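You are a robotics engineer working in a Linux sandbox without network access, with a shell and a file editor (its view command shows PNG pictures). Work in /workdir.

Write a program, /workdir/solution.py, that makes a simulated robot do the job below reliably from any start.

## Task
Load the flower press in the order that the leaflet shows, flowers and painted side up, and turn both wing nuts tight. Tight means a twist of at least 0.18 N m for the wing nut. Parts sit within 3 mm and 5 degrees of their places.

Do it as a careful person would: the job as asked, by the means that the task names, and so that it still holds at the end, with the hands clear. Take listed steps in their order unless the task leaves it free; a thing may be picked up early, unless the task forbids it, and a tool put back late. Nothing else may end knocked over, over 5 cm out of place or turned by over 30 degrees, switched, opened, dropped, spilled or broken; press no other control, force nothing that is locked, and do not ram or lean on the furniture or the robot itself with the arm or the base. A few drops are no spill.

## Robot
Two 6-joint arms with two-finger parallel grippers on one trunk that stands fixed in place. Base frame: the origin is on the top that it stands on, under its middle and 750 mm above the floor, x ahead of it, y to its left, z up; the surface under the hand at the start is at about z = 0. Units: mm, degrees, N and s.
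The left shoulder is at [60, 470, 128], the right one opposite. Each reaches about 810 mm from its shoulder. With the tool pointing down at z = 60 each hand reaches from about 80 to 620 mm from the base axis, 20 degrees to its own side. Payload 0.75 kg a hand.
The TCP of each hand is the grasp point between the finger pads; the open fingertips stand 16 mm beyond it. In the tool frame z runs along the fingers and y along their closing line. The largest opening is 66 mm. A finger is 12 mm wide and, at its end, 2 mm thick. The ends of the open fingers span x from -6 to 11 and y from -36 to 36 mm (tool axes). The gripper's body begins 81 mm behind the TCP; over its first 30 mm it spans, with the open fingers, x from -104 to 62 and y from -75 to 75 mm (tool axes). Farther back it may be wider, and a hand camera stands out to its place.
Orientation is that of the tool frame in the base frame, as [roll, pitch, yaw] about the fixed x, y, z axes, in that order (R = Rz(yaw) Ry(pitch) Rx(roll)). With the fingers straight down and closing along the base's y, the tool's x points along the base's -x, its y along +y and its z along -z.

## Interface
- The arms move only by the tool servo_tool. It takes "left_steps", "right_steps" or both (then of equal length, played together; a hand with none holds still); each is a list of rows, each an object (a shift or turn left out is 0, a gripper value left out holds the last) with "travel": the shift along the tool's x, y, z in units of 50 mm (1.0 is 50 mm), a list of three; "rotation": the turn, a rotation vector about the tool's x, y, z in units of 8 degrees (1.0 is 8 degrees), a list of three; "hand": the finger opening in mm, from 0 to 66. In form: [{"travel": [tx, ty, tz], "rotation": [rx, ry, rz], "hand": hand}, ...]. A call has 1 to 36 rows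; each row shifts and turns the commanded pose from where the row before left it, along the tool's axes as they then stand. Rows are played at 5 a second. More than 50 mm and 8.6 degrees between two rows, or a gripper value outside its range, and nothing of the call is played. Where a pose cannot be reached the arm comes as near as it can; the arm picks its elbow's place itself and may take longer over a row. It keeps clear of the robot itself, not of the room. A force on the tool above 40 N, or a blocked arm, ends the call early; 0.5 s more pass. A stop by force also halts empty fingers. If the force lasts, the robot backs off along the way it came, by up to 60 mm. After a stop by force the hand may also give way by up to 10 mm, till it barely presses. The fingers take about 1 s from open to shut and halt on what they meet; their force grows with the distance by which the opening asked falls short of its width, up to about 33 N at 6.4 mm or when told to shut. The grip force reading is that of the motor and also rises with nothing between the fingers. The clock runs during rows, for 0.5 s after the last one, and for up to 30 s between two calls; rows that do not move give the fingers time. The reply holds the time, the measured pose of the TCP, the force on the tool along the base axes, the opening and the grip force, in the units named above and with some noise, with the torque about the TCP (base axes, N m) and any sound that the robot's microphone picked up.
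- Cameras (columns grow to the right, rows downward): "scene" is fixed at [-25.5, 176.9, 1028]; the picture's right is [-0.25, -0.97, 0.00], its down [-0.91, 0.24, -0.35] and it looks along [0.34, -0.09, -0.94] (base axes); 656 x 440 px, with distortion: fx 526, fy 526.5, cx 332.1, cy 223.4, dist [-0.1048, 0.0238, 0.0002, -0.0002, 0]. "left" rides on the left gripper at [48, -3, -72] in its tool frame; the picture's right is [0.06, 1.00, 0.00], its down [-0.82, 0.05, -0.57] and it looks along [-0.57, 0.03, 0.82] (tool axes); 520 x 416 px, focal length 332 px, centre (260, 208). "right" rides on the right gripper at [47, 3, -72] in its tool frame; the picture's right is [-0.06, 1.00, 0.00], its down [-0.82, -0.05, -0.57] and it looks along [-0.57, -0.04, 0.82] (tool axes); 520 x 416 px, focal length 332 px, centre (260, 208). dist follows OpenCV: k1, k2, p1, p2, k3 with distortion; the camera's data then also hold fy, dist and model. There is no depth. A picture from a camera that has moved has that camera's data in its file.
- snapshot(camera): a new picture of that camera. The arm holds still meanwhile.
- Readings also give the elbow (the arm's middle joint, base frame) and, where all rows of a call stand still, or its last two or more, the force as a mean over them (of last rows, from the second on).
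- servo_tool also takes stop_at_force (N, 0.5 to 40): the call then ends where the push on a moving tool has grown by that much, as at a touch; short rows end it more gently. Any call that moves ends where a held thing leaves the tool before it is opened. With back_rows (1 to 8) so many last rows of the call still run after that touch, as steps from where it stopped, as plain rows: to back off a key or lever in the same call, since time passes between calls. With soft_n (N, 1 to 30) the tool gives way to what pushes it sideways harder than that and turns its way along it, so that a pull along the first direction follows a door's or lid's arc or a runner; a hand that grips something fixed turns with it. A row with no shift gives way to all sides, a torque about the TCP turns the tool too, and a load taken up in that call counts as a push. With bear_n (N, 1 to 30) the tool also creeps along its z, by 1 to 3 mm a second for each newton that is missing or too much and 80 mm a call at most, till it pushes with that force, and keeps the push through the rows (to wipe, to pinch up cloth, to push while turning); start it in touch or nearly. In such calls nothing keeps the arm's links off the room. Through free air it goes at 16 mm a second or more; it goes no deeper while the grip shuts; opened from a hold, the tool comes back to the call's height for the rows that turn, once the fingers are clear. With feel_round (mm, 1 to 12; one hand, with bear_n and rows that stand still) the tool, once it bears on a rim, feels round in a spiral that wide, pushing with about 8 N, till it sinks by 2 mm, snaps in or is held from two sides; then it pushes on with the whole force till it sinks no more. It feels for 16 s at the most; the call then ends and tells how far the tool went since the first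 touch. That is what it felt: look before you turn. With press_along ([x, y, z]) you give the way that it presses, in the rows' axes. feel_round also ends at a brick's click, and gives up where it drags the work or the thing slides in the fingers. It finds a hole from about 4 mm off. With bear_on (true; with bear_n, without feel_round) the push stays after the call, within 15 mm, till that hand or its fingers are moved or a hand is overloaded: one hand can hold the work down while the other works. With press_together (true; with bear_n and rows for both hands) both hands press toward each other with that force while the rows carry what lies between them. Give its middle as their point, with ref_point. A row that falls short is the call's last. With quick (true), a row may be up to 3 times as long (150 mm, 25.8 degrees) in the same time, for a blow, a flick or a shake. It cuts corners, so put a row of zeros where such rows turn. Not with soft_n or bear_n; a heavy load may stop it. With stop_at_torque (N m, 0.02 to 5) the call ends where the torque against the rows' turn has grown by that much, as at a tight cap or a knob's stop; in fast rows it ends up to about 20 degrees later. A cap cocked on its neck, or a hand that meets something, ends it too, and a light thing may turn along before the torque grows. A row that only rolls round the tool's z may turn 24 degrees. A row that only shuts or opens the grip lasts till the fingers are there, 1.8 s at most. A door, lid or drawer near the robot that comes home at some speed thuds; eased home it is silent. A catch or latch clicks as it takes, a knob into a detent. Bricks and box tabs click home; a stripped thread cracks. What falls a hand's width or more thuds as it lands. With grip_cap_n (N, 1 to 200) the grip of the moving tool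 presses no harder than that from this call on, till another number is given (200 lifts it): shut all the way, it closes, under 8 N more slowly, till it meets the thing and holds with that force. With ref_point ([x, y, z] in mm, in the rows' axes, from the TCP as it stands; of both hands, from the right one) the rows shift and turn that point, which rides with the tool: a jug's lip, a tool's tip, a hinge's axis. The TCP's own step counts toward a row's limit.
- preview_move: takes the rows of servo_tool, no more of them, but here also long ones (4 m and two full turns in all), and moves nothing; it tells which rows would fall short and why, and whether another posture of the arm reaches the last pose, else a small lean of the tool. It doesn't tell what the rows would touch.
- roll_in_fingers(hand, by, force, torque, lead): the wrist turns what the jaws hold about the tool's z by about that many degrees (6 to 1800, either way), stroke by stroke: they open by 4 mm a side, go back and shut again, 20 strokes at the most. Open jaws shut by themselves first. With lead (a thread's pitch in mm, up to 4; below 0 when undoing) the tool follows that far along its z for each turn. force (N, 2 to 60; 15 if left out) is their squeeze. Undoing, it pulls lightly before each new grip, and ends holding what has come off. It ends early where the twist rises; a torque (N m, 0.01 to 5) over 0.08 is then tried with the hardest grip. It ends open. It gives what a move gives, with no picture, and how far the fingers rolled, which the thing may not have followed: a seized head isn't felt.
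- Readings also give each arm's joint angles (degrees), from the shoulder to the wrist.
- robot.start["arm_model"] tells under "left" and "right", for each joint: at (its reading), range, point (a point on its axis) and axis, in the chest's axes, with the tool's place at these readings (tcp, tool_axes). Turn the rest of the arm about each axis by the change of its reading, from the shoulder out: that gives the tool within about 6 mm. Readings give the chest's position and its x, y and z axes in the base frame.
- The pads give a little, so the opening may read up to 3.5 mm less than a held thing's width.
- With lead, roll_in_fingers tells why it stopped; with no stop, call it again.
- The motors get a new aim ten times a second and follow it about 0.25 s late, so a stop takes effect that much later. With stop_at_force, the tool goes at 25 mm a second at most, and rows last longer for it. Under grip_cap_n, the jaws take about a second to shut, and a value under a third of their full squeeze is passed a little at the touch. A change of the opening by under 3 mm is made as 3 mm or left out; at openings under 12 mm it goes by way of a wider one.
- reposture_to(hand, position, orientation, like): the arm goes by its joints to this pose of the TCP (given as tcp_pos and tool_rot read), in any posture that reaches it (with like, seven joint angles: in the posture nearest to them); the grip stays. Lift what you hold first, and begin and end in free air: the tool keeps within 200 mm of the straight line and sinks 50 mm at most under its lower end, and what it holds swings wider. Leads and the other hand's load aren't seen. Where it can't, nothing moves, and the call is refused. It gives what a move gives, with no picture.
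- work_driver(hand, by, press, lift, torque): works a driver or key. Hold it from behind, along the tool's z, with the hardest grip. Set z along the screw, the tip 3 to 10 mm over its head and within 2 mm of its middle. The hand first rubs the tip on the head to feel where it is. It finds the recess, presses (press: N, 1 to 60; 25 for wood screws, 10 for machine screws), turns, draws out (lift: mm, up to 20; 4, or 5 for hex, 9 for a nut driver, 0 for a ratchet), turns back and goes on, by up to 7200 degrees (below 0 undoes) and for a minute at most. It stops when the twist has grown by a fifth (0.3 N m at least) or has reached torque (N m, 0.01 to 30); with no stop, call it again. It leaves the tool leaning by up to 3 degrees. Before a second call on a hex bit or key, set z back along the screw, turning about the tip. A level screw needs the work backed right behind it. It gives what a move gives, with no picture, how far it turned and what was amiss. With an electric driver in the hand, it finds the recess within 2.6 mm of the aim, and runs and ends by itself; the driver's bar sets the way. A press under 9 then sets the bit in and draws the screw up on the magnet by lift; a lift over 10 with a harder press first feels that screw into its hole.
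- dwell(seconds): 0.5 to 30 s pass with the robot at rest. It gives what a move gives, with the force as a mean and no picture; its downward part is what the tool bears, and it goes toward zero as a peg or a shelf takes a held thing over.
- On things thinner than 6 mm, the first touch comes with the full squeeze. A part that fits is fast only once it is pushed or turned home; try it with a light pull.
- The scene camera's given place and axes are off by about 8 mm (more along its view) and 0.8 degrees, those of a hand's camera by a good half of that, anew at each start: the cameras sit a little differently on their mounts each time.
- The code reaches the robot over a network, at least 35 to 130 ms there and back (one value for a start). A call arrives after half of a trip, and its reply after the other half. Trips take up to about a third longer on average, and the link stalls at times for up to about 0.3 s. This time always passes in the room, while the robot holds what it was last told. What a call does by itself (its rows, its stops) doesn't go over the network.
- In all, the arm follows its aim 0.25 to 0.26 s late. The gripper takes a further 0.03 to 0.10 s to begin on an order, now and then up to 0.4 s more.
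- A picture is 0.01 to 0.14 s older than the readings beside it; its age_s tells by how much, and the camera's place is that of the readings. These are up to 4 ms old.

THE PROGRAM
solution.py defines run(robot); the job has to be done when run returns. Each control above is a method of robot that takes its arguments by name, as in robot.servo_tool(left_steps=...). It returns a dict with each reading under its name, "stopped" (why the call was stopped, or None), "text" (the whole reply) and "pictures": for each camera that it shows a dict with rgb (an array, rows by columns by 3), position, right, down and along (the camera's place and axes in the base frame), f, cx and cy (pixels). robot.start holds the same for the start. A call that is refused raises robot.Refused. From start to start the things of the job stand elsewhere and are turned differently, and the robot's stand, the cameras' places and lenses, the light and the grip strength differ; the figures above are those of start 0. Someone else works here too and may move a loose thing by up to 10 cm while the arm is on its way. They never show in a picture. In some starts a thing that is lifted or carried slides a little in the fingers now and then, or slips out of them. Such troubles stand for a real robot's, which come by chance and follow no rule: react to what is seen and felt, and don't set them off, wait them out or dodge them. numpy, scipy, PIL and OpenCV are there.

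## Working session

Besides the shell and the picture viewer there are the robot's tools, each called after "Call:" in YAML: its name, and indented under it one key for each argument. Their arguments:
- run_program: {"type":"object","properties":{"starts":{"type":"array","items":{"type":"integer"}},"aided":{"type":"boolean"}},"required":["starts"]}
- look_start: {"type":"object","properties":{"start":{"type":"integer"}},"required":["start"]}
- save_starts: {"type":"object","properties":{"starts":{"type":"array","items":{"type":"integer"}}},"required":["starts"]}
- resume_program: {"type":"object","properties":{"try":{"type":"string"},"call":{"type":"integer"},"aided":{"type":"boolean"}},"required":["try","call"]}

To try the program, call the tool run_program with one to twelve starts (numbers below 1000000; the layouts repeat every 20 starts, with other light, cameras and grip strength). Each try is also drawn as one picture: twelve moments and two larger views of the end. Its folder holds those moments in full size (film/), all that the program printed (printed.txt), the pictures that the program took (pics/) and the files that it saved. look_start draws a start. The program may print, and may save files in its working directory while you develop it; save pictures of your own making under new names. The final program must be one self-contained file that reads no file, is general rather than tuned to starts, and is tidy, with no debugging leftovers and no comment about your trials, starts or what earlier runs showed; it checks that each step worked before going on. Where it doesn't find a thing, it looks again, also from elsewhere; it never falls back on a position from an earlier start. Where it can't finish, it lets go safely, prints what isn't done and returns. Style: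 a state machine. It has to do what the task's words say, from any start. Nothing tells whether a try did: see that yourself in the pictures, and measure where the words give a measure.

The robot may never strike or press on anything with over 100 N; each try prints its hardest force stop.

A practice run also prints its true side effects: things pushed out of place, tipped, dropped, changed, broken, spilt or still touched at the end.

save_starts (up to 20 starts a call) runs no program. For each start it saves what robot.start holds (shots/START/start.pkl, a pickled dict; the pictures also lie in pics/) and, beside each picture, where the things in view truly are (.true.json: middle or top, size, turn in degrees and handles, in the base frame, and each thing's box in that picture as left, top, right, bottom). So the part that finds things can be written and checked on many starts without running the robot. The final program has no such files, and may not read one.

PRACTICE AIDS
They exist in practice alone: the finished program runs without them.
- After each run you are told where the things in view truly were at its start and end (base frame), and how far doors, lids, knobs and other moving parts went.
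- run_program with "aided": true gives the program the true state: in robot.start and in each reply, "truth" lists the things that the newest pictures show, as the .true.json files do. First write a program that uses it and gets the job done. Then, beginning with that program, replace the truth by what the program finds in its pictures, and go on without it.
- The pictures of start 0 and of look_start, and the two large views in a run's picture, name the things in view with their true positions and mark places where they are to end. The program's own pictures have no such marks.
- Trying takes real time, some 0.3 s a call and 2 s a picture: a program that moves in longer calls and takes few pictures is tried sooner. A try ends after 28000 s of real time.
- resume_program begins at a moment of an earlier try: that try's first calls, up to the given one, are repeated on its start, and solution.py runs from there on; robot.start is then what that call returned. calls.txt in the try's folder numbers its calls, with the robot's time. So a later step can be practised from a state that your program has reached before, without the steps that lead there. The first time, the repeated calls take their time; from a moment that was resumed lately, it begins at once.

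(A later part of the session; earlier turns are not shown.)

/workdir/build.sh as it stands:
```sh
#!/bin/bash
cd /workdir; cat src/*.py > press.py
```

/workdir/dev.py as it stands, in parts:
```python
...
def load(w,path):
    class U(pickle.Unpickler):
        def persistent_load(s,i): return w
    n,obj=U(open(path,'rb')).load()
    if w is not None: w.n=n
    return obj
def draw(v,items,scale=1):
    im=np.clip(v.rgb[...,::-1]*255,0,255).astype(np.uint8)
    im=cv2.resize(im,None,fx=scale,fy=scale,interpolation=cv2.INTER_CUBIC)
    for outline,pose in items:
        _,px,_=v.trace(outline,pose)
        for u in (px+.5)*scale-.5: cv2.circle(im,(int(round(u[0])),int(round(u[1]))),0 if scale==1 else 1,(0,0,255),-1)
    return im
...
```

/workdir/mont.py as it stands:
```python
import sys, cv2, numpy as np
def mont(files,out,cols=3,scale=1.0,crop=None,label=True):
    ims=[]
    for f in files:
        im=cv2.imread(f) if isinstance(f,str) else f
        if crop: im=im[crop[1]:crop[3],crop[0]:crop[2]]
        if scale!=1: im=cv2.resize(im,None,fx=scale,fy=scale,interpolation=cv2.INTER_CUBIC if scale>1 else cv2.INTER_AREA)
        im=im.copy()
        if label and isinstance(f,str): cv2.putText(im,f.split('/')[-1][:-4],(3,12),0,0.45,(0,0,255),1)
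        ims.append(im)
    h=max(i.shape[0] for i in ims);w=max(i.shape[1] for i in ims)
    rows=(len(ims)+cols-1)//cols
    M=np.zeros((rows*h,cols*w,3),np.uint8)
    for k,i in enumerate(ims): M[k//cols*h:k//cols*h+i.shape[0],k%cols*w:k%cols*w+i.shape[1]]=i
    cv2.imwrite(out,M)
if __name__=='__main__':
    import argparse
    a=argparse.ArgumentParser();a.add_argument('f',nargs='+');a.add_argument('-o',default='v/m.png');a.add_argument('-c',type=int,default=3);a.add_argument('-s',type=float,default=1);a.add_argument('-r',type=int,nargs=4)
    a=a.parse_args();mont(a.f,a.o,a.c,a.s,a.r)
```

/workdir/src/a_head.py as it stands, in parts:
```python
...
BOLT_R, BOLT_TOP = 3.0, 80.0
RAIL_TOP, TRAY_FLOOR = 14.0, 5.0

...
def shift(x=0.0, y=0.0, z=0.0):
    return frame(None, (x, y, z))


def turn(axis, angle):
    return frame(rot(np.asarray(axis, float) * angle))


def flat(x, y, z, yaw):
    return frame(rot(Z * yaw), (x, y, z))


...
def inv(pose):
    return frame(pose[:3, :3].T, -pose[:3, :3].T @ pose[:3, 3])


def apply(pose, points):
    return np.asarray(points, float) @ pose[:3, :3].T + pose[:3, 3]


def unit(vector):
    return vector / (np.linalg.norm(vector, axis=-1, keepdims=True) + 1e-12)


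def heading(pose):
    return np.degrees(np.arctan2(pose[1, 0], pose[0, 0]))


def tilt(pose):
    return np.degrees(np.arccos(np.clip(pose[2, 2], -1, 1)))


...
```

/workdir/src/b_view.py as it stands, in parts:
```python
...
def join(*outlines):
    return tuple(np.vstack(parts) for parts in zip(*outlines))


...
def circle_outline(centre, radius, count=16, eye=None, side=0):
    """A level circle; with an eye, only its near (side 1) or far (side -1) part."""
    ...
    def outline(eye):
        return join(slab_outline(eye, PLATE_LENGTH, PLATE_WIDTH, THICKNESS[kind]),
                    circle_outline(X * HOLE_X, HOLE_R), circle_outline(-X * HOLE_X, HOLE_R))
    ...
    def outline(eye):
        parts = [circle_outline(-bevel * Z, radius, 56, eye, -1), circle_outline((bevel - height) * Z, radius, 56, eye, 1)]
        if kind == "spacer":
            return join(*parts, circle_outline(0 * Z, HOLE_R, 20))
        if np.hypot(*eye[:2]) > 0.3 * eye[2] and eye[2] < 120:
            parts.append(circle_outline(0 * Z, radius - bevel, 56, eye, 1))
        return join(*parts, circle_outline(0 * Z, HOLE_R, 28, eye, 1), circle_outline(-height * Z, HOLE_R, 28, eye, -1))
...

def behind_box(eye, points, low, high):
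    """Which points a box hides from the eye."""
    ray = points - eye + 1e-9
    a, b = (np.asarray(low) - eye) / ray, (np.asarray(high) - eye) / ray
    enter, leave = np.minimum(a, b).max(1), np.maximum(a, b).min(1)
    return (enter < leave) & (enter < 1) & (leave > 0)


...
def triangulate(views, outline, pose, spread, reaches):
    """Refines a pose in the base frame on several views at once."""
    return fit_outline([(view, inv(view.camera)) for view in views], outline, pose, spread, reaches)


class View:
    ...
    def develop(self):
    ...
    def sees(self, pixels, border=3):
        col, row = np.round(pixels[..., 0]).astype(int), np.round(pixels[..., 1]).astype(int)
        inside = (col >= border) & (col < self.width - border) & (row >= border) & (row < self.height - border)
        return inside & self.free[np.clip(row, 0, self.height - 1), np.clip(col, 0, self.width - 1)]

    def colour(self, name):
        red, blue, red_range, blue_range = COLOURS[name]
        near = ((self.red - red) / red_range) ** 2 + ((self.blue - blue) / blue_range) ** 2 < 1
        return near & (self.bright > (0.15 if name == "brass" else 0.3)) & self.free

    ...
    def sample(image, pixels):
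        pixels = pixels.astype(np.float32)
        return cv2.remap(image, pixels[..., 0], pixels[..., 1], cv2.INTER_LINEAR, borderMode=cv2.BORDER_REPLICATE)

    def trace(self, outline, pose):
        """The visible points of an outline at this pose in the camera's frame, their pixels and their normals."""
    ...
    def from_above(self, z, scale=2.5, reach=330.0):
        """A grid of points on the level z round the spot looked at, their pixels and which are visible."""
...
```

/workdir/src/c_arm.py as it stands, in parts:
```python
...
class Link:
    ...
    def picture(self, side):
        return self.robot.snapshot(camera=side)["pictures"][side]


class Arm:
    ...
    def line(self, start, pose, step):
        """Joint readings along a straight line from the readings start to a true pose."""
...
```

View /workdir/v/m.png

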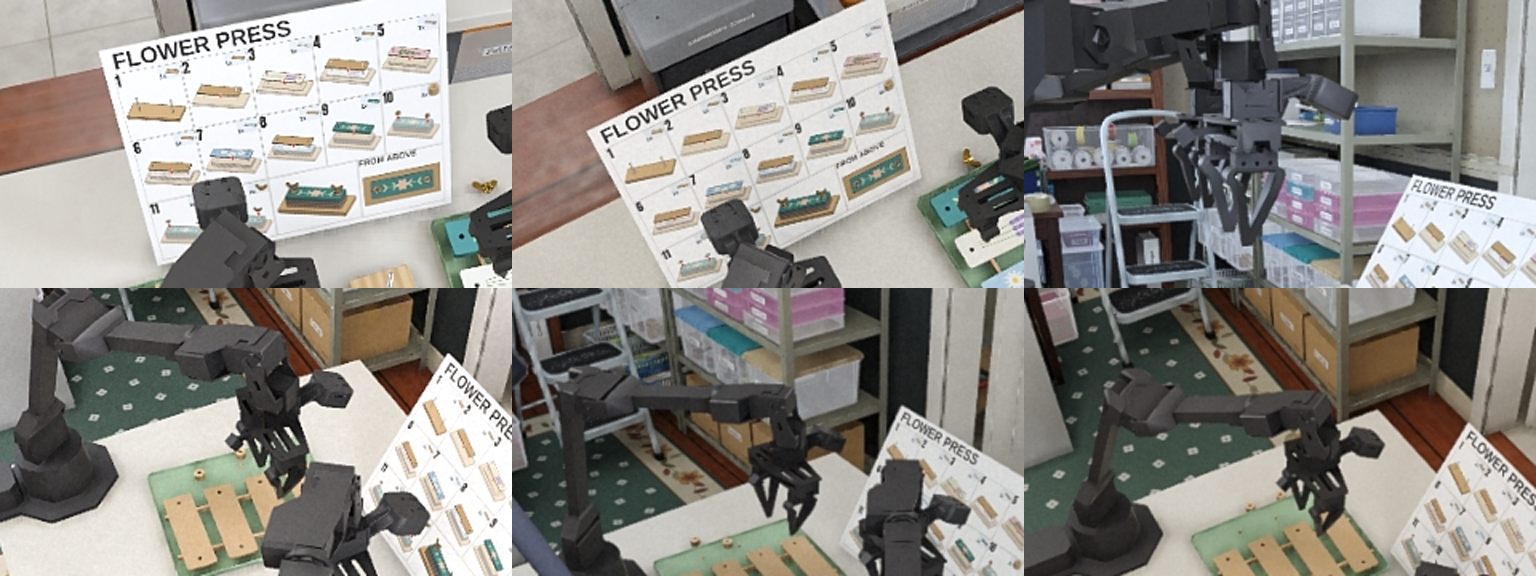

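```bash
cd /workdir && python3 - <<'E'
s=open('src/a_head.py').read()
s=s.replace('''RAIL_TOP,''','''HUB_R, HUB_TOP, WING_HALF, WING_TIP, NUT_TOP = 6.8, 9.3, 1.6, 16.5, 20.5
WING = np.array([(6, 1.6), (9.4, 2.6), (17.4, 12.3), (18.4, 16.8), (16.1, 20.5), (11.9, 20.6), (8.1, 16.1), (5.3, 9.8)])
RAIL_TOP,''',1)
open('src/a_head.py','w').write(s)
s=open('src/b_view.py').read()
s=s.replace('''def behind_box(''','''def nut_bodies():
    """The corners of the hub and of both wings; the nut stands on z = 0 with its wings along x."""
    rim = circle_outline(0 * Z, HUB_R, 20)[0]
    wing = np.array([(x, y, z) for x, z in WING for y in (WING_HALF, -WING_HALF)])
    return [np.vstack([rim + Z * 0.3, rim + Z * (HUB_TOP - 0.3)]), wing, wing * [-1, 1, 1]]


def nut_outline(eye, bodies=nut_bodies()):
    """The silhouette of a wing nut."""
    ahead = unit(Z * 10 - eye)
    side = unit(np.cross(ahead, X if abs(ahead[0]) < 0.7 else Y))
    axes = np.array([side, np.cross(ahead, side)])

    def seen(points):
        return (points - eye) @ axes.T / ((points - eye) @ ahead)[:, None] * np.linalg.norm(eye)

    hulls = [body[cv2.convexHull(seen(body).astype(np.float32), returnPoints=False).ravel()] for body in bodies]
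    parts = []
    for hull in hulls:
        edges = np.roll(hull, -1, 0) - hull
        ends = np.r_[0, np.cumsum(np.linalg.norm(edges @ axes.T, axis=1))]
        along = np.arange(0.5, ends[-1], 1.3)
        edge = np.searchsorted(ends, along) - 1
        points = hull[edge] + ((along - ends[edge]) / np.diff(ends)[edge])[:, None] * edges[edge]
        normals, outside = unit(np.cross(edges[edge], ahead)), np.ones(len(points), bool)
        for other in hulls:
            if other is not hull:
                corners = seen(other)
                inward = unit(np.roll(corners, -1, 0) - corners)[:, ::-1] * [-1, 1]
                outside &= ((seen(points)[:, None] - corners) * inward).sum(2).min(1) < -0.4
        parts.append((points[outside], normals[outside], unit(edges[edge])[outside]))
    return join(*parts)


def behind_box(''')
s+='''
    def brassiness(self):
        """From 0 to 1, how much each pixel looks like brass; a glaring highlight may be."""
        yellow = np.clip((-self.blue - 0.3) / 0.3, 0, 1) * (self.red > -0.08) * (self.bright > 0.12)
        return np.maximum(yellow, 0.6 * np.clip((self.bright - 1.0) / 0.1, 0, 1)).astype(np.float32)

    def brass_spots(self):
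        """Places on the table where there is about a nut's worth of brass."""
        grid, pixels, visible = self.from_above(8.0, 2.0, 260.0)
        brass = self.sample(self.colour("brass").astype(np.float32), pixels) * visible
        amount = 4 * cv2.filter2D(brass, -1, cv2.getStructuringElement(cv2.MORPH_ELLIPSE, (25, 25)).astype(np.float32))
        spots = []
        while amount.max() > 45 and len(spots) < 5:
            near = np.linalg.norm(grid - grid[np.unravel_index(amount.argmax(), amount.shape)], axis=2) < 25
            spots.append(np.average(grid[near], 0, brass[near] + 1e-6))
            amount[np.linalg.norm(grid - spots[-1], axis=2) < 42] = 0
        return spots

    def nut_guesses(self, spot, most=8):
        """Poses of a nut near a spot whose silhouettes best match the brass in the picture."""
        image, into, guesses = cv2.GaussianBlur(self.brassiness(), (0, 0), 1.0), inv(self.camera), []
        grid = np.arange(-12, 12.1, 1.5)
        offsets = np.array([(x, y, 0) for x in grid for y in grid])
        moved = self.pixels(spot + offsets) - self.pixels(spot)
        for lean, period in ((0, 180), (25, 360), (75, 360), (95, 360), (114, 360)):
            for yaw in range(0, period, 10):
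                pose = flat(*spot, yaw) @ turn(X, lean) @ shift(z=-10)
                _, pixels, across = self.trace(nut_outline, into @ pose)
                tried = pixels + moved[:, None]
                if len(pixels) > 40:
                    score = (self.sample(image, tried - 2.5 * across) - self.sample(image, tried + 2.5 * across)).sum(1)
                    guesses.append((score.max() / (len(pixels) + 30), shift(*offsets[score.argmax()]) @ pose))
        return [pose for _, pose in sorted(guesses, key=lambda guess: -guess[0])[:most]]


def locate_nut(views, spot):
    """The fit of a nut that lies near a spot; the first view is the one from above."""
    fits = [triangulate(views, lambda eye: shifted(nut_outline, eye), pose @ shift(z=10), (6, 6, 6, 15, 10, 10), (9, 6, 4, 3, 3, 2))
            for pose in views[0].nut_guesses(spot)]
    fit = max(fits, key=lambda fit: fit.share)
    fit.pose = fit.pose @ shift(z=-10)
    return fit


def shifted(outline, eye):
    points, normals, tangents = outline(eye + Z * 10)
    return points - Z * 10, normals, tangents
'''
open('src/b_view.py','w').write(s)
E
./build.sh; cat > t15.py <<'E'
from off import *
ims=[]
for s in (0,1,9,10,11,12,15,16):
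    J,data=pickle.load(open(f'small{s}.pkl','rb')); groups={}; line=[]
    for t,v,truth in data:
        if v.arm.sign>0: continue
        v.develop()
        if t=='over':
            tr=[np.array(a['centre']) for a in truth if 'nut' in a['name']]
            line.append((len([p for p in tr if v.sees(v.pixels(p),15)]),[int(min([np.linalg.norm(p-q) for p in tr],default=99)) for q in v.brass_spots()]))
        elif 'nut' in t['name']: groups.setdefault(tuple(t['centre']),[t]).append(v)
    print(s,'over',line)
    for c,(t,*vs) in groups.items():
        spot=min(vs[0].brass_spots(),key=lambda p:np.linalg.norm(p-c))
        t0=time.time(); f=locate_nut(vs,spot)
        print('   ',t['yaw'],t['tilt'],'->',round(heading(f.pose)),round(tilt(f.pose)),'roll',round(np.degrees(np.arcsin(f.pose[2,0]))),apply(f.pose,Z*10)-c,round(f.share,2),f.count,round(time.time()-t0,1))
        v=vs[0]; u=v.pixels(apply(f.pose,Z*10)).astype(int)*2
        ims.append(draw(v,[(nut_outline,inv(v.camera)@f.pose)],2)[u[1]-100:u[1]+100,u[0]-100:u[0]+100])
while len(ims)%7: ims.append(ims[0]*0)
cv2.imwrite('v/m.png',np.vstack([np.hstack(ims[i:i+7]) for i in range(0,len(ims),7)]))
E
python3 t15.py
```

```text
0 over [(1, [7, 19]), (1, [11]), (0, [311, 339, 386, 352, 409]), (1, [259, 11, 237])]
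    -28.0 90 -> -28 94 roll 16 [-6.74 -5.39 -0.69] 0.87 214.0 0.5
1 over [(2, [7, 10]), (2, [10]), (1, [292, 287, 297, 282, 10]), (0, [15])]
    108.0 90 -> 109 91 roll -16 [-0.42  6.96  0.31] 0.96 237.0 0.5
    156.0 77 -> 157 77 roll 26 [-0.16  9.81 -3.32] 0.89 215.0 0.5
9 over [(2, [14, 13]), (2, [14, 13]), (1, [265, 266, 289, 272, 14]), (1, [15])]
    -11.0 0 -> 170 0 roll 0 [ 0.87 11.49 -1.1 ] 0.88 176.0 0.5
    -152.0 83 -> -151 83 roll 21 [ 0.81 14.67 -4.62] 0.94 228.0 0.5
10 over [(1, [11]), (2, [11, 10]), (1, [199, 188, 218, 170, 191]), (1, [7])]
    -10.0 0 -> 169 0 roll 0 [ 1.83 -6.71 -1.9 ] 0.83 168.0 0.5
11 over [(2, [1, 2]), (2, [1, 2]), (0, [373, 367, 359, 365, 352]), (0, [389, 365, 390, 403])]
    180.0 104 -> -180 103 roll 3 [-0.69 -0.72 -0.79] 0.88 217.0 0.5
    -171.0 90 -> -171 91 roll -3 [-0.98 -0.36  0.51] 0.92 232.0 0.5
12 over [(1, [4, 17]), (1, [3, 5]), (0, [282, 303, 331, 302, 279]), (1, [3])]
    -112.0 19 -> 67 20 roll 11 [-2.85 -1.44 -0.63] 0.95 192.0 0.4
15 over [(2, [8, 4, 111]), (2, [8, 7]), (1, [301, 9, 296, 281]), (0, [])]
    111.0 90 -> 110 89 roll -4 [ 0.13 -5.4  -1.21] 0.78 195.0 0.5
    3.0 90 -> 4 90 roll 2 [ 0.49 -6.99 -1.23] 0.97 243.0 0.5
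16 over [(2, [5, 3]), (2, [5, 6]), (0, [361, 353]), (0, [362])]
    124.0 75 -> 124 71 roll 27 [-3.49 -3.16 -3.38] 0.77 177.0 0.5
    -176.0 114 -> -176 113 roll 0 [-2.85 -3.87 -1.83] 0.97 240.0 0.5
```

View /workdir/v/m.png

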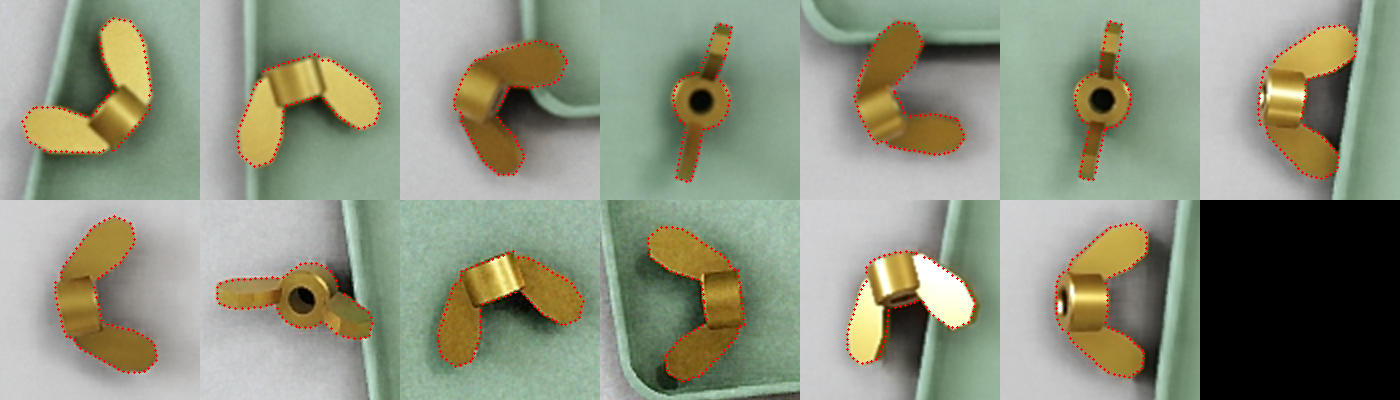

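```bash
cd /workdir && wc -l src/*.py && cat build.sh
```

```text
  196 src/a_head.py
  496 src/b_view.py
  289 src/c_arm.py
   64 src/d_hand.py
  141 src/e_job.py
  107 src/f_plates.py
 1293 total
#!/bin/bash
cd /workdir; cat src/*.py > press.py
```

```bash
cd /workdir && cat src/a_head.py src/c_arm.py
```

```text
"""Loads the flower press in the leaflet's order and tightens both wing nuts.

Lengths are in mm, angles in degrees. A pose is a 4 x 4 matrix. "Read" poses are those the motors
report; "true" poses include the joint and camera errors, which each arm measures with its own camera.
"""
import itertools

import cv2
import numpy as np

# Parts
PLATE_LENGTH, PLATE_WIDTH, HOLE_X, HOLE_R = 170.0, 52.0, 68.0, 3.4
THICKNESS = {"card": 4.0, "lavender": 4.0, "fern": 4.0, "daisy": 4.0, "board": 10.0, "spacer": 13.0, "washer": 2.0}
RING_RADIUS = {"spacer": 10.0, "washer": 10.8}
RING_BEVEL = {"spacer": 0.75, "washer": 0.3}
BASE_LENGTH, BASE_WIDTH, BASE_TOP, BASE_SIDE = 209.0, 83.3, 14.2, 10.5
BOLT_R, BOLT_TOP = 3.0, 80.0
HUB_R, HUB_TOP, WING_HALF, WING_TIP, NUT_TOP = 6.8, 9.3, 1.6, 16.5, 20.5
WING = np.array([(6, 1.6), (9.4, 2.6), (17.4, 12.3), (18.4, 16.8), (16.1, 20.5), (11.9, 20.6), (8.1, 16.1), (5.3, 9.8)])
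RAIL_TOP, TRAY_FLOOR = 14.0, 5.0

# Hand, in the tool frame. The finger's outline is given from its inner face at the tip.
FINGER = np.array([[13.8, 12.4, -10.0], [8.2, 1.8, 16.1], [8.2, 0.2, 16.1], [-1.5, 0.1, 15.9], [-15.8, 4.0, -25.0]])
TIP_X, TIP_Z, OPEN = 3.3, 16.0, 66.0
TRAVEL_Z = 125.0

# Both hands reach both bolts from straight above only while the base lies along x at this place.
WORK_X, BASE_GYRATION = 270.0, 105.0

# Joint friction: the middle and the half width of the band of commands in which a joint stays put.
BAND_MIDDLE = np.array([0.0, -0.35, 0.15, 0.1, -0.1, 0.0])
BAND = np.array([0.4, 0.7, -0.8, 0.35, 0.5, 0.4])
SHOULDER = np.eye(6)[1]

X, Y, Z = np.eye(3)
UPSIDE_DOWN = np.diag([-1.0, 1.0, -1.0])


class Trouble(Exception):
    """A step did not work out."""


# ---------------------------------------------------------------- geometry

def rot(vector):
    return cv2.Rodrigues(np.radians(np.asarray(vector, float)))[0]


def rotvec(matrix):
    return np.degrees(cv2.Rodrigues(np.ascontiguousarray(matrix[:3, :3]))[0].ravel())


def frame(rotation=None, position=(0, 0, 0)):
    pose = np.eye(4)
    if rotation is not None:
        pose[:3, :3] = rotation
    pose[:3, 3] = position
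    return pose


def shift(x=0.0, y=0.0, z=0.0):
    return frame(None, (x, y, z))


def turn(axis, angle):
    return frame(rot(np.asarray(axis, float) * angle))


def flat(x, y, z, yaw):
    return frame(rot(Z * yaw), (x, y, z))


def twist(six):
    return frame(rot(six[3:]), six[:3])


def untwist(pose):
    return np.r_[pose[:3, 3], rotvec(pose)]


def inv(pose):
    return frame(pose[:3, :3].T, -pose[:3, :3].T @ pose[:3, 3])


def apply(pose, points):
    return np.asarray(points, float) @ pose[:3, :3].T + pose[:3, 3]


def unit(vector):
    return vector / (np.linalg.norm(vector, axis=-1, keepdims=True) + 1e-12)


def heading(pose):
    return np.degrees(np.arctan2(pose[1, 0], pose[0, 0]))


def tilt(pose):
    return np.degrees(np.arccos(np.clip(pose[2, 2], -1, 1)))


def wrap(angle, period=360.0):
    return (angle + period / 2) % period - period / 2


def levelled(pose, z, near):
    """A pose laid level at height z, and turned by half a turn if that brings its heading closer to near."""
    return flat(*pose[:2, 3], z, near + wrap(heading(pose) - near, 180))


def apart(a, b):
    """Level distance between two poses."""
    return np.linalg.norm(a[:2, 3] - b[:2, 3])


def pointing_down(position, yaw, pitch=0.0):
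    """A tool pose whose camera faces along the heading yaw; pitch turns its gaze toward the vertical."""
    return frame(rot(Z * yaw) @ rot(Y * pitch) @ UPSIDE_DOWN, position)


def gauss_newton(residuals, x, rounds, step=0.01):
    """Minimises the sum of squares of what residuals(x) gives; returns x and the normal matrix."""
    for _ in range(rounds):
        r = residuals(x)
        jac = np.stack([(residuals(x + e * step) - r) / step for e in np.eye(len(x))], 1)
        normal = jac.T @ jac + 1e-9 * np.eye(len(x))
        x = x - np.linalg.solve(normal, jac.T @ r)
    return x, normal


class Chain:
    """The kinematics of one arm."""

    MOVING = [0, 1, 3, 4, 5, 6]

    def __init__(self, start, side):
        model = start["arm_model"][side]
        chest = frame(np.array(start["chest axes"]).T, start["chest position"])
        self.home = np.array(model["at"])[self.MOVING]
        self.limits = np.array(model["range"])[self.MOVING]
        self.points = apply(chest, np.array(model["point"])[self.MOVING])
        self.axes = unit(np.array(model["axis"])[self.MOVING] @ chest[:3, :3].T)
        self.tool = read_pose(start, side)
        self.shoulder = self.points[1]

    def forward(self, q):
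        """The tool's pose, and each joint's axis and a point on it."""
        pose, axes, points = np.eye(4), [], []
        for axis, point, angle in zip(self.axes, self.points, q - self.home):
            axes.append(pose[:3, :3] @ axis)
            points.append(pose[:3, :3] @ point + pose[:3, 3])
            rotation = rot(axis * angle)
            pose = pose @ frame(rotation, point - rotation @ point)
        return pose @ self.tool, np.array(axes), np.array(points)

    def pose(self, q):
        return self.forward(q)[0]

    def jacobian(self, q):
        pose, axes, points = self.forward(q)
        return pose, np.vstack([np.radians(np.cross(axes, pose[:3, 3] - points)).T, axes.T])

    def inverse(self, pose, q=None):
        """Joint angles for a pose, elbow up and wrist unflipped unless q says otherwise; None if there are none."""
        seeded = q is not None
        if not seeded:
            q = self.home * [1, 1, 1, 0, 1, 1]
            way, was = pose[:2, 3] - self.shoulder[:2], self.tool[:2, 3] - self.shoulder[:2]
            q[0] += self.axes[0, 2] * wrap(np.degrees(np.arctan2(way[1], way[0]) - np.arctan2(was[1], was[0])))
            rest = self.pose(q)[:3, :3].T @ pose[:3, :3]
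            spin = np.degrees(np.arctan2(rest[1, 0] - rest[0, 1], rest[0, 0] + rest[1, 1]))
            q[5] += spin * np.sign(self.axes[5] @ self.tool[:3, 2])
        for _ in range(40):
            now, jac = self.jacobian(q)
            error = np.r_[pose[:3, 3] - now[:3, 3], rotvec(pose[:3, :3] @ now[:3, :3].T)]
            if np.abs(error).max() < 2e-3:
                return q if seeded else np.r_[q[:5], wrap(q[5])]
            change = np.linalg.solve(jac.T @ jac + 1e-6 * np.eye(6), jac.T @ error)
            q = q + change * min(1.0, 20 / np.abs(change).max())
        return None

    def margin(self, q):
        """Degrees left to the nearest joint limit, stretched elbow or straight wrist."""
        if q is None:
            return -1e3
        return min((q - self.limits[:, 0]).min(), (self.limits[:, 1] - q).min(), q[2] - 12, q[4] - 12)


def read_pose(reply, side):
    roll, pitch, yaw = reply[side + "_tool_rot"]
    return frame(rot(Z * yaw) @ rot(Y * pitch) @ rot(X * roll), reply[side + "_tcp_pos"])


def camera_pose(picture):
    u, _, vt = np.linalg.svd(np.array([picture["right"], picture["down"], picture["along"]], float).T)
    return frame(u @ vt, picture["position"])


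# ---------------------------------------------------------------- arms

class Link:
    """The robot, and its latest readings."""

    def __init__(self, robot):
        self.robot, self.reply = robot, robot.start

    def servo(self, **arguments):
        self.reply = self.robot.servo_tool(**arguments)
        return self.reply["stopped"]

    def picture(self, side):
        return self.robot.snapshot(camera=side)["pictures"][side]


class Arm:
    """One arm with its camera. It takes true poses and keeps track of the pose last commanded."""

    # The errors: six joint offsets, the sag of shoulder and elbow, the camera's shift and turn on its mount.
    ERROR_SPREAD = np.array([0.7, 1.0, 1.0, 3.0, 3.0, 3.0, 0.5, 0.5, 4.0, 4.0, 8.0, 0.4, 0.4, 0.4])

    def __init__(self, link, side):
        start = link.robot.start
        self.link, self.side, self.sign = link, side, 1 if side == "left" else -1
        self.chain = Chain(start, side)
        self.aim, self.adrift = self.chain.tool.copy(), False
        self.q = self.chain.home.copy()
        self.nominal_mount = inv(self.chain.tool) @ camera_pose(start["pictures"][side])
        self.errors, self.doubt = np.zeros(14), 15.0
        self.white = np.ones(3, np.float32)
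        self.finger_fit, self.sightings = None, []

    # Where the arm is

    @property
    def mount(self):
        return self.nominal_mount @ twist(self.errors[8:])

    def joint_errors(self, q):
        _, _, points = self.chain.forward(q)
        reach = np.linalg.norm(points[4, :2] - points[[1, 2], :2], axis=1)
        return self.errors[:6] + np.r_[0, self.errors[6:8] * (reach - 330) / 330, 0, 0, 0]

    def true_pose(self, q):
        return self.chain.pose(q + self.joint_errors(q))

    def solve(self, pose, near=None):
        """The joint readings at which the tool truly has this pose; None if out of reach."""
        q = self.chain.inverse(pose, near)
        return None if q is None else q - self.joint_errors(q - self.errors[:6])

    def reaches(self, pose, margin=3.0):
        return self.chain.margin(self.solve(pose)) > margin

    @property
    def pose(self):
        return self.true_pose(self.q)

    @property
    def opening(self):
        return self.link.reply[self.side + "_gripper_width"]

    def outward(self, position):
        """The heading from the shoulder to a place: the wrist's roll is at its middle there."""
        way = np.asarray(position)[:2] - self.chain.shoulder[:2]
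        return np.degrees(np.arctan2(way[1], way[0]))

    # Moving

    def rows(self, poses, step, swing):
        rows = []
        for pose in poses:
            way, about = pose[:3, 3] - self.aim[:3, 3], rotvec(inv(self.aim) @ pose)
            count = int(max(1, np.ceil(np.linalg.norm(way) / step), np.ceil(np.linalg.norm(about) / swing)))
            for _ in range(count):
                travel = self.aim[:3, :3].T @ way / count
                rows.append({"travel": (travel / 50).tolist(), "rotation": (about / count / 8).tolist()})
                self.aim = self.aim @ frame(rot(about / count), travel)
        return rows

    def play(self, rows, **options):
        """Plays rows; returns why they were stopped, or None."""
        stopped = None
        while rows and not stopped:
            stopped = self.link.servo(**{self.side + "_steps": rows[:36]}, **options)
            rows = rows[36:]
        reply = self.link.reply
        self.q = self.chain.inverse(read_pose(reply, self.side), np.array(reply[self.side + "_joint angles"])[Chain.MOVING])
        if stopped:
            self.aim, self.adrift = self.chain.pose(self.q + BAND_MIDDLE), True
        return stopped

    def follow(self, joints, step=48.0, swing=8.4, rest=0, hand=None, **options):
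        """Commands these joint readings in turn, each allowing for the middle of the friction band."""
        rows = self.rows([self.chain.pose(q + BAND_MIDDLE) for q in joints], step, swing) + [{} for _ in range(rest)]
        if hand is not None:
            rows[0]["hand"] = hand
        return self.play(rows, **options)

    def line(self, start, pose, step):
        """Joint readings along a straight line from the readings start to a true pose."""
        goal = self.solve(pose)
        if self.chain.margin(goal) < 0:
            raise Trouble(f"the {self.side} hand cannot reach {np.round(pose[:3, 3])}")
        a, b = self.chain.pose(start), self.chain.pose(goal)
        count = int(max(1, np.ceil(np.linalg.norm(b[:3, 3] - a[:3, 3]) / step), np.ceil(np.abs(goal - start).max() / 9),
                        np.ceil(np.linalg.norm(rotvec(inv(a) @ b)) / 7.5)))
        path = []
        for t in np.arange(1, count + 1) / count:
            between = start + t * (goal - start)
            q = self.chain.inverse(frame(self.chain.pose(between)[:3, :3], a[:3, 3] + t * (b - a)[:3, 3]), between)
            path.append(between if self.chain.margin(q) < 0 else q)
        return path

    def move(self, *poses, step=35.0, shake=False, **options):
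        path = [self.q]
        for pose in poses:
            path += self.line(path[-1], pose, step)
        if shake:
            path += self.shaking(path[-1])
        return self.follow(path[1:], **options)

    def raised(self, pose, height):
        """A pose lifted to this height, and drawn toward the shoulder as far as the reach requires."""
        pose = shift(z=height - pose[2, 3]) @ pose
        inward = unit((self.chain.shoulder - pose[:3, 3]) * [1, 1, 0])
        return next((shift(*inward * way) @ pose for way in range(0, 120, 8)
                     if self.reaches(shift(*inward * way) @ pose)), pose)

    def travel(self, pose, height=TRAVEL_Z, **options):
        """Goes to a pose by way of a height that clears the bolts."""
        ways = [self.raised(end, height) for end in (self.pose, pose) if end[2, 3] < height - 15]
        if self.move(*ways, pose, **options):
            raise Trouble(f"the {self.side} arm was stopped on its way")
        if self.adrift and pose[2, 3] > 95:
            self.anchor()

    @staticmethod
    def shaking(q, count=12):
        """A dying quiver of all joints, which leaves each near the middle of its friction band."""
        return [q + size * BAND for size in np.linspace(3.2, 1.0, count) * (-1) ** np.arange(count)] + [q]

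    def hover(self, pose, within, lever=0.0, rounds=4):
        """Shakes the arm to rest at a pose in free air; returns the joint command that holds it there.

        It goes on till the miss, in the tool's axes, is small against within (x, y, z); a degree of yaw counts
        as lever millimetres.
        """
        goal, bias = self.solve(pose), np.zeros(6)
        path = self.line(self.q, pose, 20.0)
        for count in range(1, rounds + 1):
            command = goal + bias
            if self.follow(path + self.shaking(command), rest=1):
                raise Trouble(f"the {self.side} arm was stopped while lining up")
            miss = untwist(inv(pose) @ self.pose)
            if np.linalg.norm(miss[:3] / within) + lever * abs(miss[5]) / within[1] < 1:
                break
            path, bias = [], bias + (goal - self.q) / count
        return command

    def down(self, q):
        """The turn of the shoulder alone that lowers the tool by a millimetre; the other joints stay put in it."""
        return -SHOULDER / self.chain.jacobian(q)[1][2, 1]

    def sink(self, command, way, quiver=0.0, rows=12):
        """Lowers the tool by the shoulder from where this command holds it; returns the new command.

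        A quiver of the other joints lets a held part find its way sideways.
        """
        end = command + SHOULDER * (self.q + BAND - command) + way * self.down(self.q)
        path = [command + t * (end - command) + quiver * (t > 0.3) * (-1) ** i * BAND * (1 - SHOULDER)
                for i, t in enumerate(np.arange(1, rows + 1) / rows)]
        self.follow(path + [end])
        return end

    def rise(self, command, way):
        """Lifts the tool by the shoulder alone."""
        end = command + SHOULDER * (self.q - BAND - command) - way * self.down(self.q)
        self.follow([command + t * (end - command) for t in (0.25, 0.5, 0.75, 1.0)], rest=1)

    def touch_down(self, pose, rise, within):
        """Lines up this far above a pose and lowers the tool into it; returns how far it stays above."""
        goal = self.solve(pose)
        command = self.hover(self.true_pose(goal - rise * self.down(goal)), within)
        for more in (0.0, 2.0, 4.0):
            left = (self.pose - pose)[2, 3]
            if left > 0.7:
                command = self.sink(command, min(left + more, rise + 6), rows=2 + int(left / 4))
        return (self.pose - pose)[2, 3]

    def anchor(self):
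        """Makes the commanded pose known again after a call that was stopped."""
        read = self.chain.pose(self.q)
        angles = [np.arctan2(read[2, 1], read[2, 2]), -np.arcsin(read[2, 0]), np.arctan2(read[1, 0], read[0, 0])]
        try:
            self.link.reply = self.link.robot.reposture_to(
                hand=self.side, position=read[:3, 3].tolist(), orientation=np.degrees(angles).tolist(),
                like=self.link.reply[self.side + "_joint angles"])
            self.aim, self.adrift = read, False
        except self.link.robot.Refused:
            pass

    def grip(self, opening, force=200):
        self.play([{"hand": float(opening)}, {}, {}], grip_cap_n=force)
        return self.opening

    # Seeing

    def look(self):
        return View(self, self.link.picture(self.side), self.opening)

    def gaze(self, spot, yaw, distance, pitch=25.0, lead=0.2):
        """The tool pose from which the camera sees a spot, lead (radians) above the picture's middle."""
        pose = pointing_down((0, 0, 0), yaw, pitch)
        return shift(*(np.asarray(spot) - apply(pose @ self.mount, unit(Z - lead * Y) * distance))) @ pose

    def measure_fingers(self, view):
        """Finds the camera's place on its mount, and its white, from open fingers over the bare table."""
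        grey = cv2.GaussianBlur(view.raw.max(2).astype(np.float32), (0, 0), 1.0)
        light = np.percentile(grey, 75)
        view.free = np.ones_like(view.free)
        view.lab = np.dstack([np.minimum(grey / light, 0.7) * 60, 0 * grey, 0 * grey]).astype(np.float32)
        outline, best = finger_outline(view.opening), (-np.inf, None)
        grid = np.arange(-13, 13.1, 0.7)
        offsets = np.array([(x, y, 0) for x in grid for y in grid])
        for depth in range(-26, 27, 2):
            pose = shift(z=depth) @ inv(self.nominal_mount)
            points, _, across = view.trace(outline, pose)
            tried = view.project(apply(pose, points) + offsets[:, None])
            rise = view.sample(view.lab, tried + 3 * across) - view.sample(view.lab, tried - 3 * across)
            score = rise[..., 0].sum(1)
            best = max(best, (score.max(), shift(*offsets[score.argmax()]) @ pose), key=lambda entry: entry[0])
        fit = view.fit(outline, best[1], [9, 9, 9, 0.4, 0.4, 0.4])
        if not fit.good(0.7):
            return False
        self.finger_fit = fit
        self.errors[8:] = untwist(inv(self.nominal_mount) @ inv(fit.pose))
        pixels = view.raw[view.free_of_fingers() & (grey > 0.75 * light)].astype(np.float32) + 1
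        ratios = pixels / pixels[:, 1:2]
        plain = (abs(np.log(ratios[:, 0])) < 0.13) & (abs(np.log(ratios[:, 2])) < 0.14)
        unclipped = plain & (pixels.max(1) < 254)
        self.white = np.median(ratios[unclipped if unclipped.sum() > 3000 else plain], 0)
        return True

    def note(self, view, name, z, fit):
        """Keeps a sighting of a thing that lies level at height z, for calibrate()."""
        slack = np.linalg.inv(fit.firmness + 1e-4 * np.eye(6)) + np.diag([0.15] * 3 + [0.05] * 3) ** 2
        self.sightings.append((view.q, name, z, fit.seen, np.linalg.cholesky(np.linalg.inv(slack)).T))

    def calibrate(self):
        """Fits the arm's errors to all sightings; returns the things' poses and the typical misfit."""
        places = {}
        for q, name, z, seen, _ in self.sightings:
            pose = self.true_pose(q) @ self.mount @ seen
            places.setdefault(name, flat(*pose[:2, 3], z, heading(pose)))
        names = list(places)
        finger_weight = np.linalg.cholesky(np.linalg.inv(
            np.linalg.inv(self.finger_fit.firmness + 1e-4 * np.eye(6)) + np.diag([0.4] * 3 + [0.3] * 3) ** 2)).T

        def placed(x):
            return {name: places[name] @ flat(*x[14 + 3 * i:16 + 3 * i], 0, x[16 + 3 * i]) for i, name in enumerate(names)}

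        def misfits(x):
            self.errors, poses, cameras, out = x[:14], placed(x), {}, []
            mount = self.mount
            for q, name, _, seen, weight in self.sightings:
                if id(q) not in cameras:
                    cameras[id(q)] = self.true_pose(q) @ mount
                error = untwist(inv(cameras[id(q)] @ seen) @ poses[name])
                if abs(error[5]) > 90 or np.abs(error[3:]).max() > 90:
                    error = untwist(inv(cameras[id(q)] @ seen) @ poses[name] @ turn(Z, 180))
                out.append(weight @ error)
            return np.array(out)

        def residuals(x):
            body = (misfits(x) * trust[:, None]).ravel()
            fingers = finger_weight @ untwist(inv(self.finger_fit.pose) @ inv(self.mount))
            return np.r_[body, fingers, (x[:14] - usual) / self.ERROR_SPREAD, x[14:] / 100]

        usual = np.r_[self.errors[0], np.zeros(13)]
        x, trust = np.r_[self.errors, np.zeros(3 * len(names))], np.ones(len(self.sightings))
        for _ in range(5):
            x, _ = gauss_newton(residuals, x, 1)
            sizes = np.linalg.norm(misfits(x), axis=1)
            trust = 1 / np.sqrt(1 + (sizes / max(4.0, 1.5 * np.median(sizes))) ** 2)
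        return placed(x), np.median(sizes)
```

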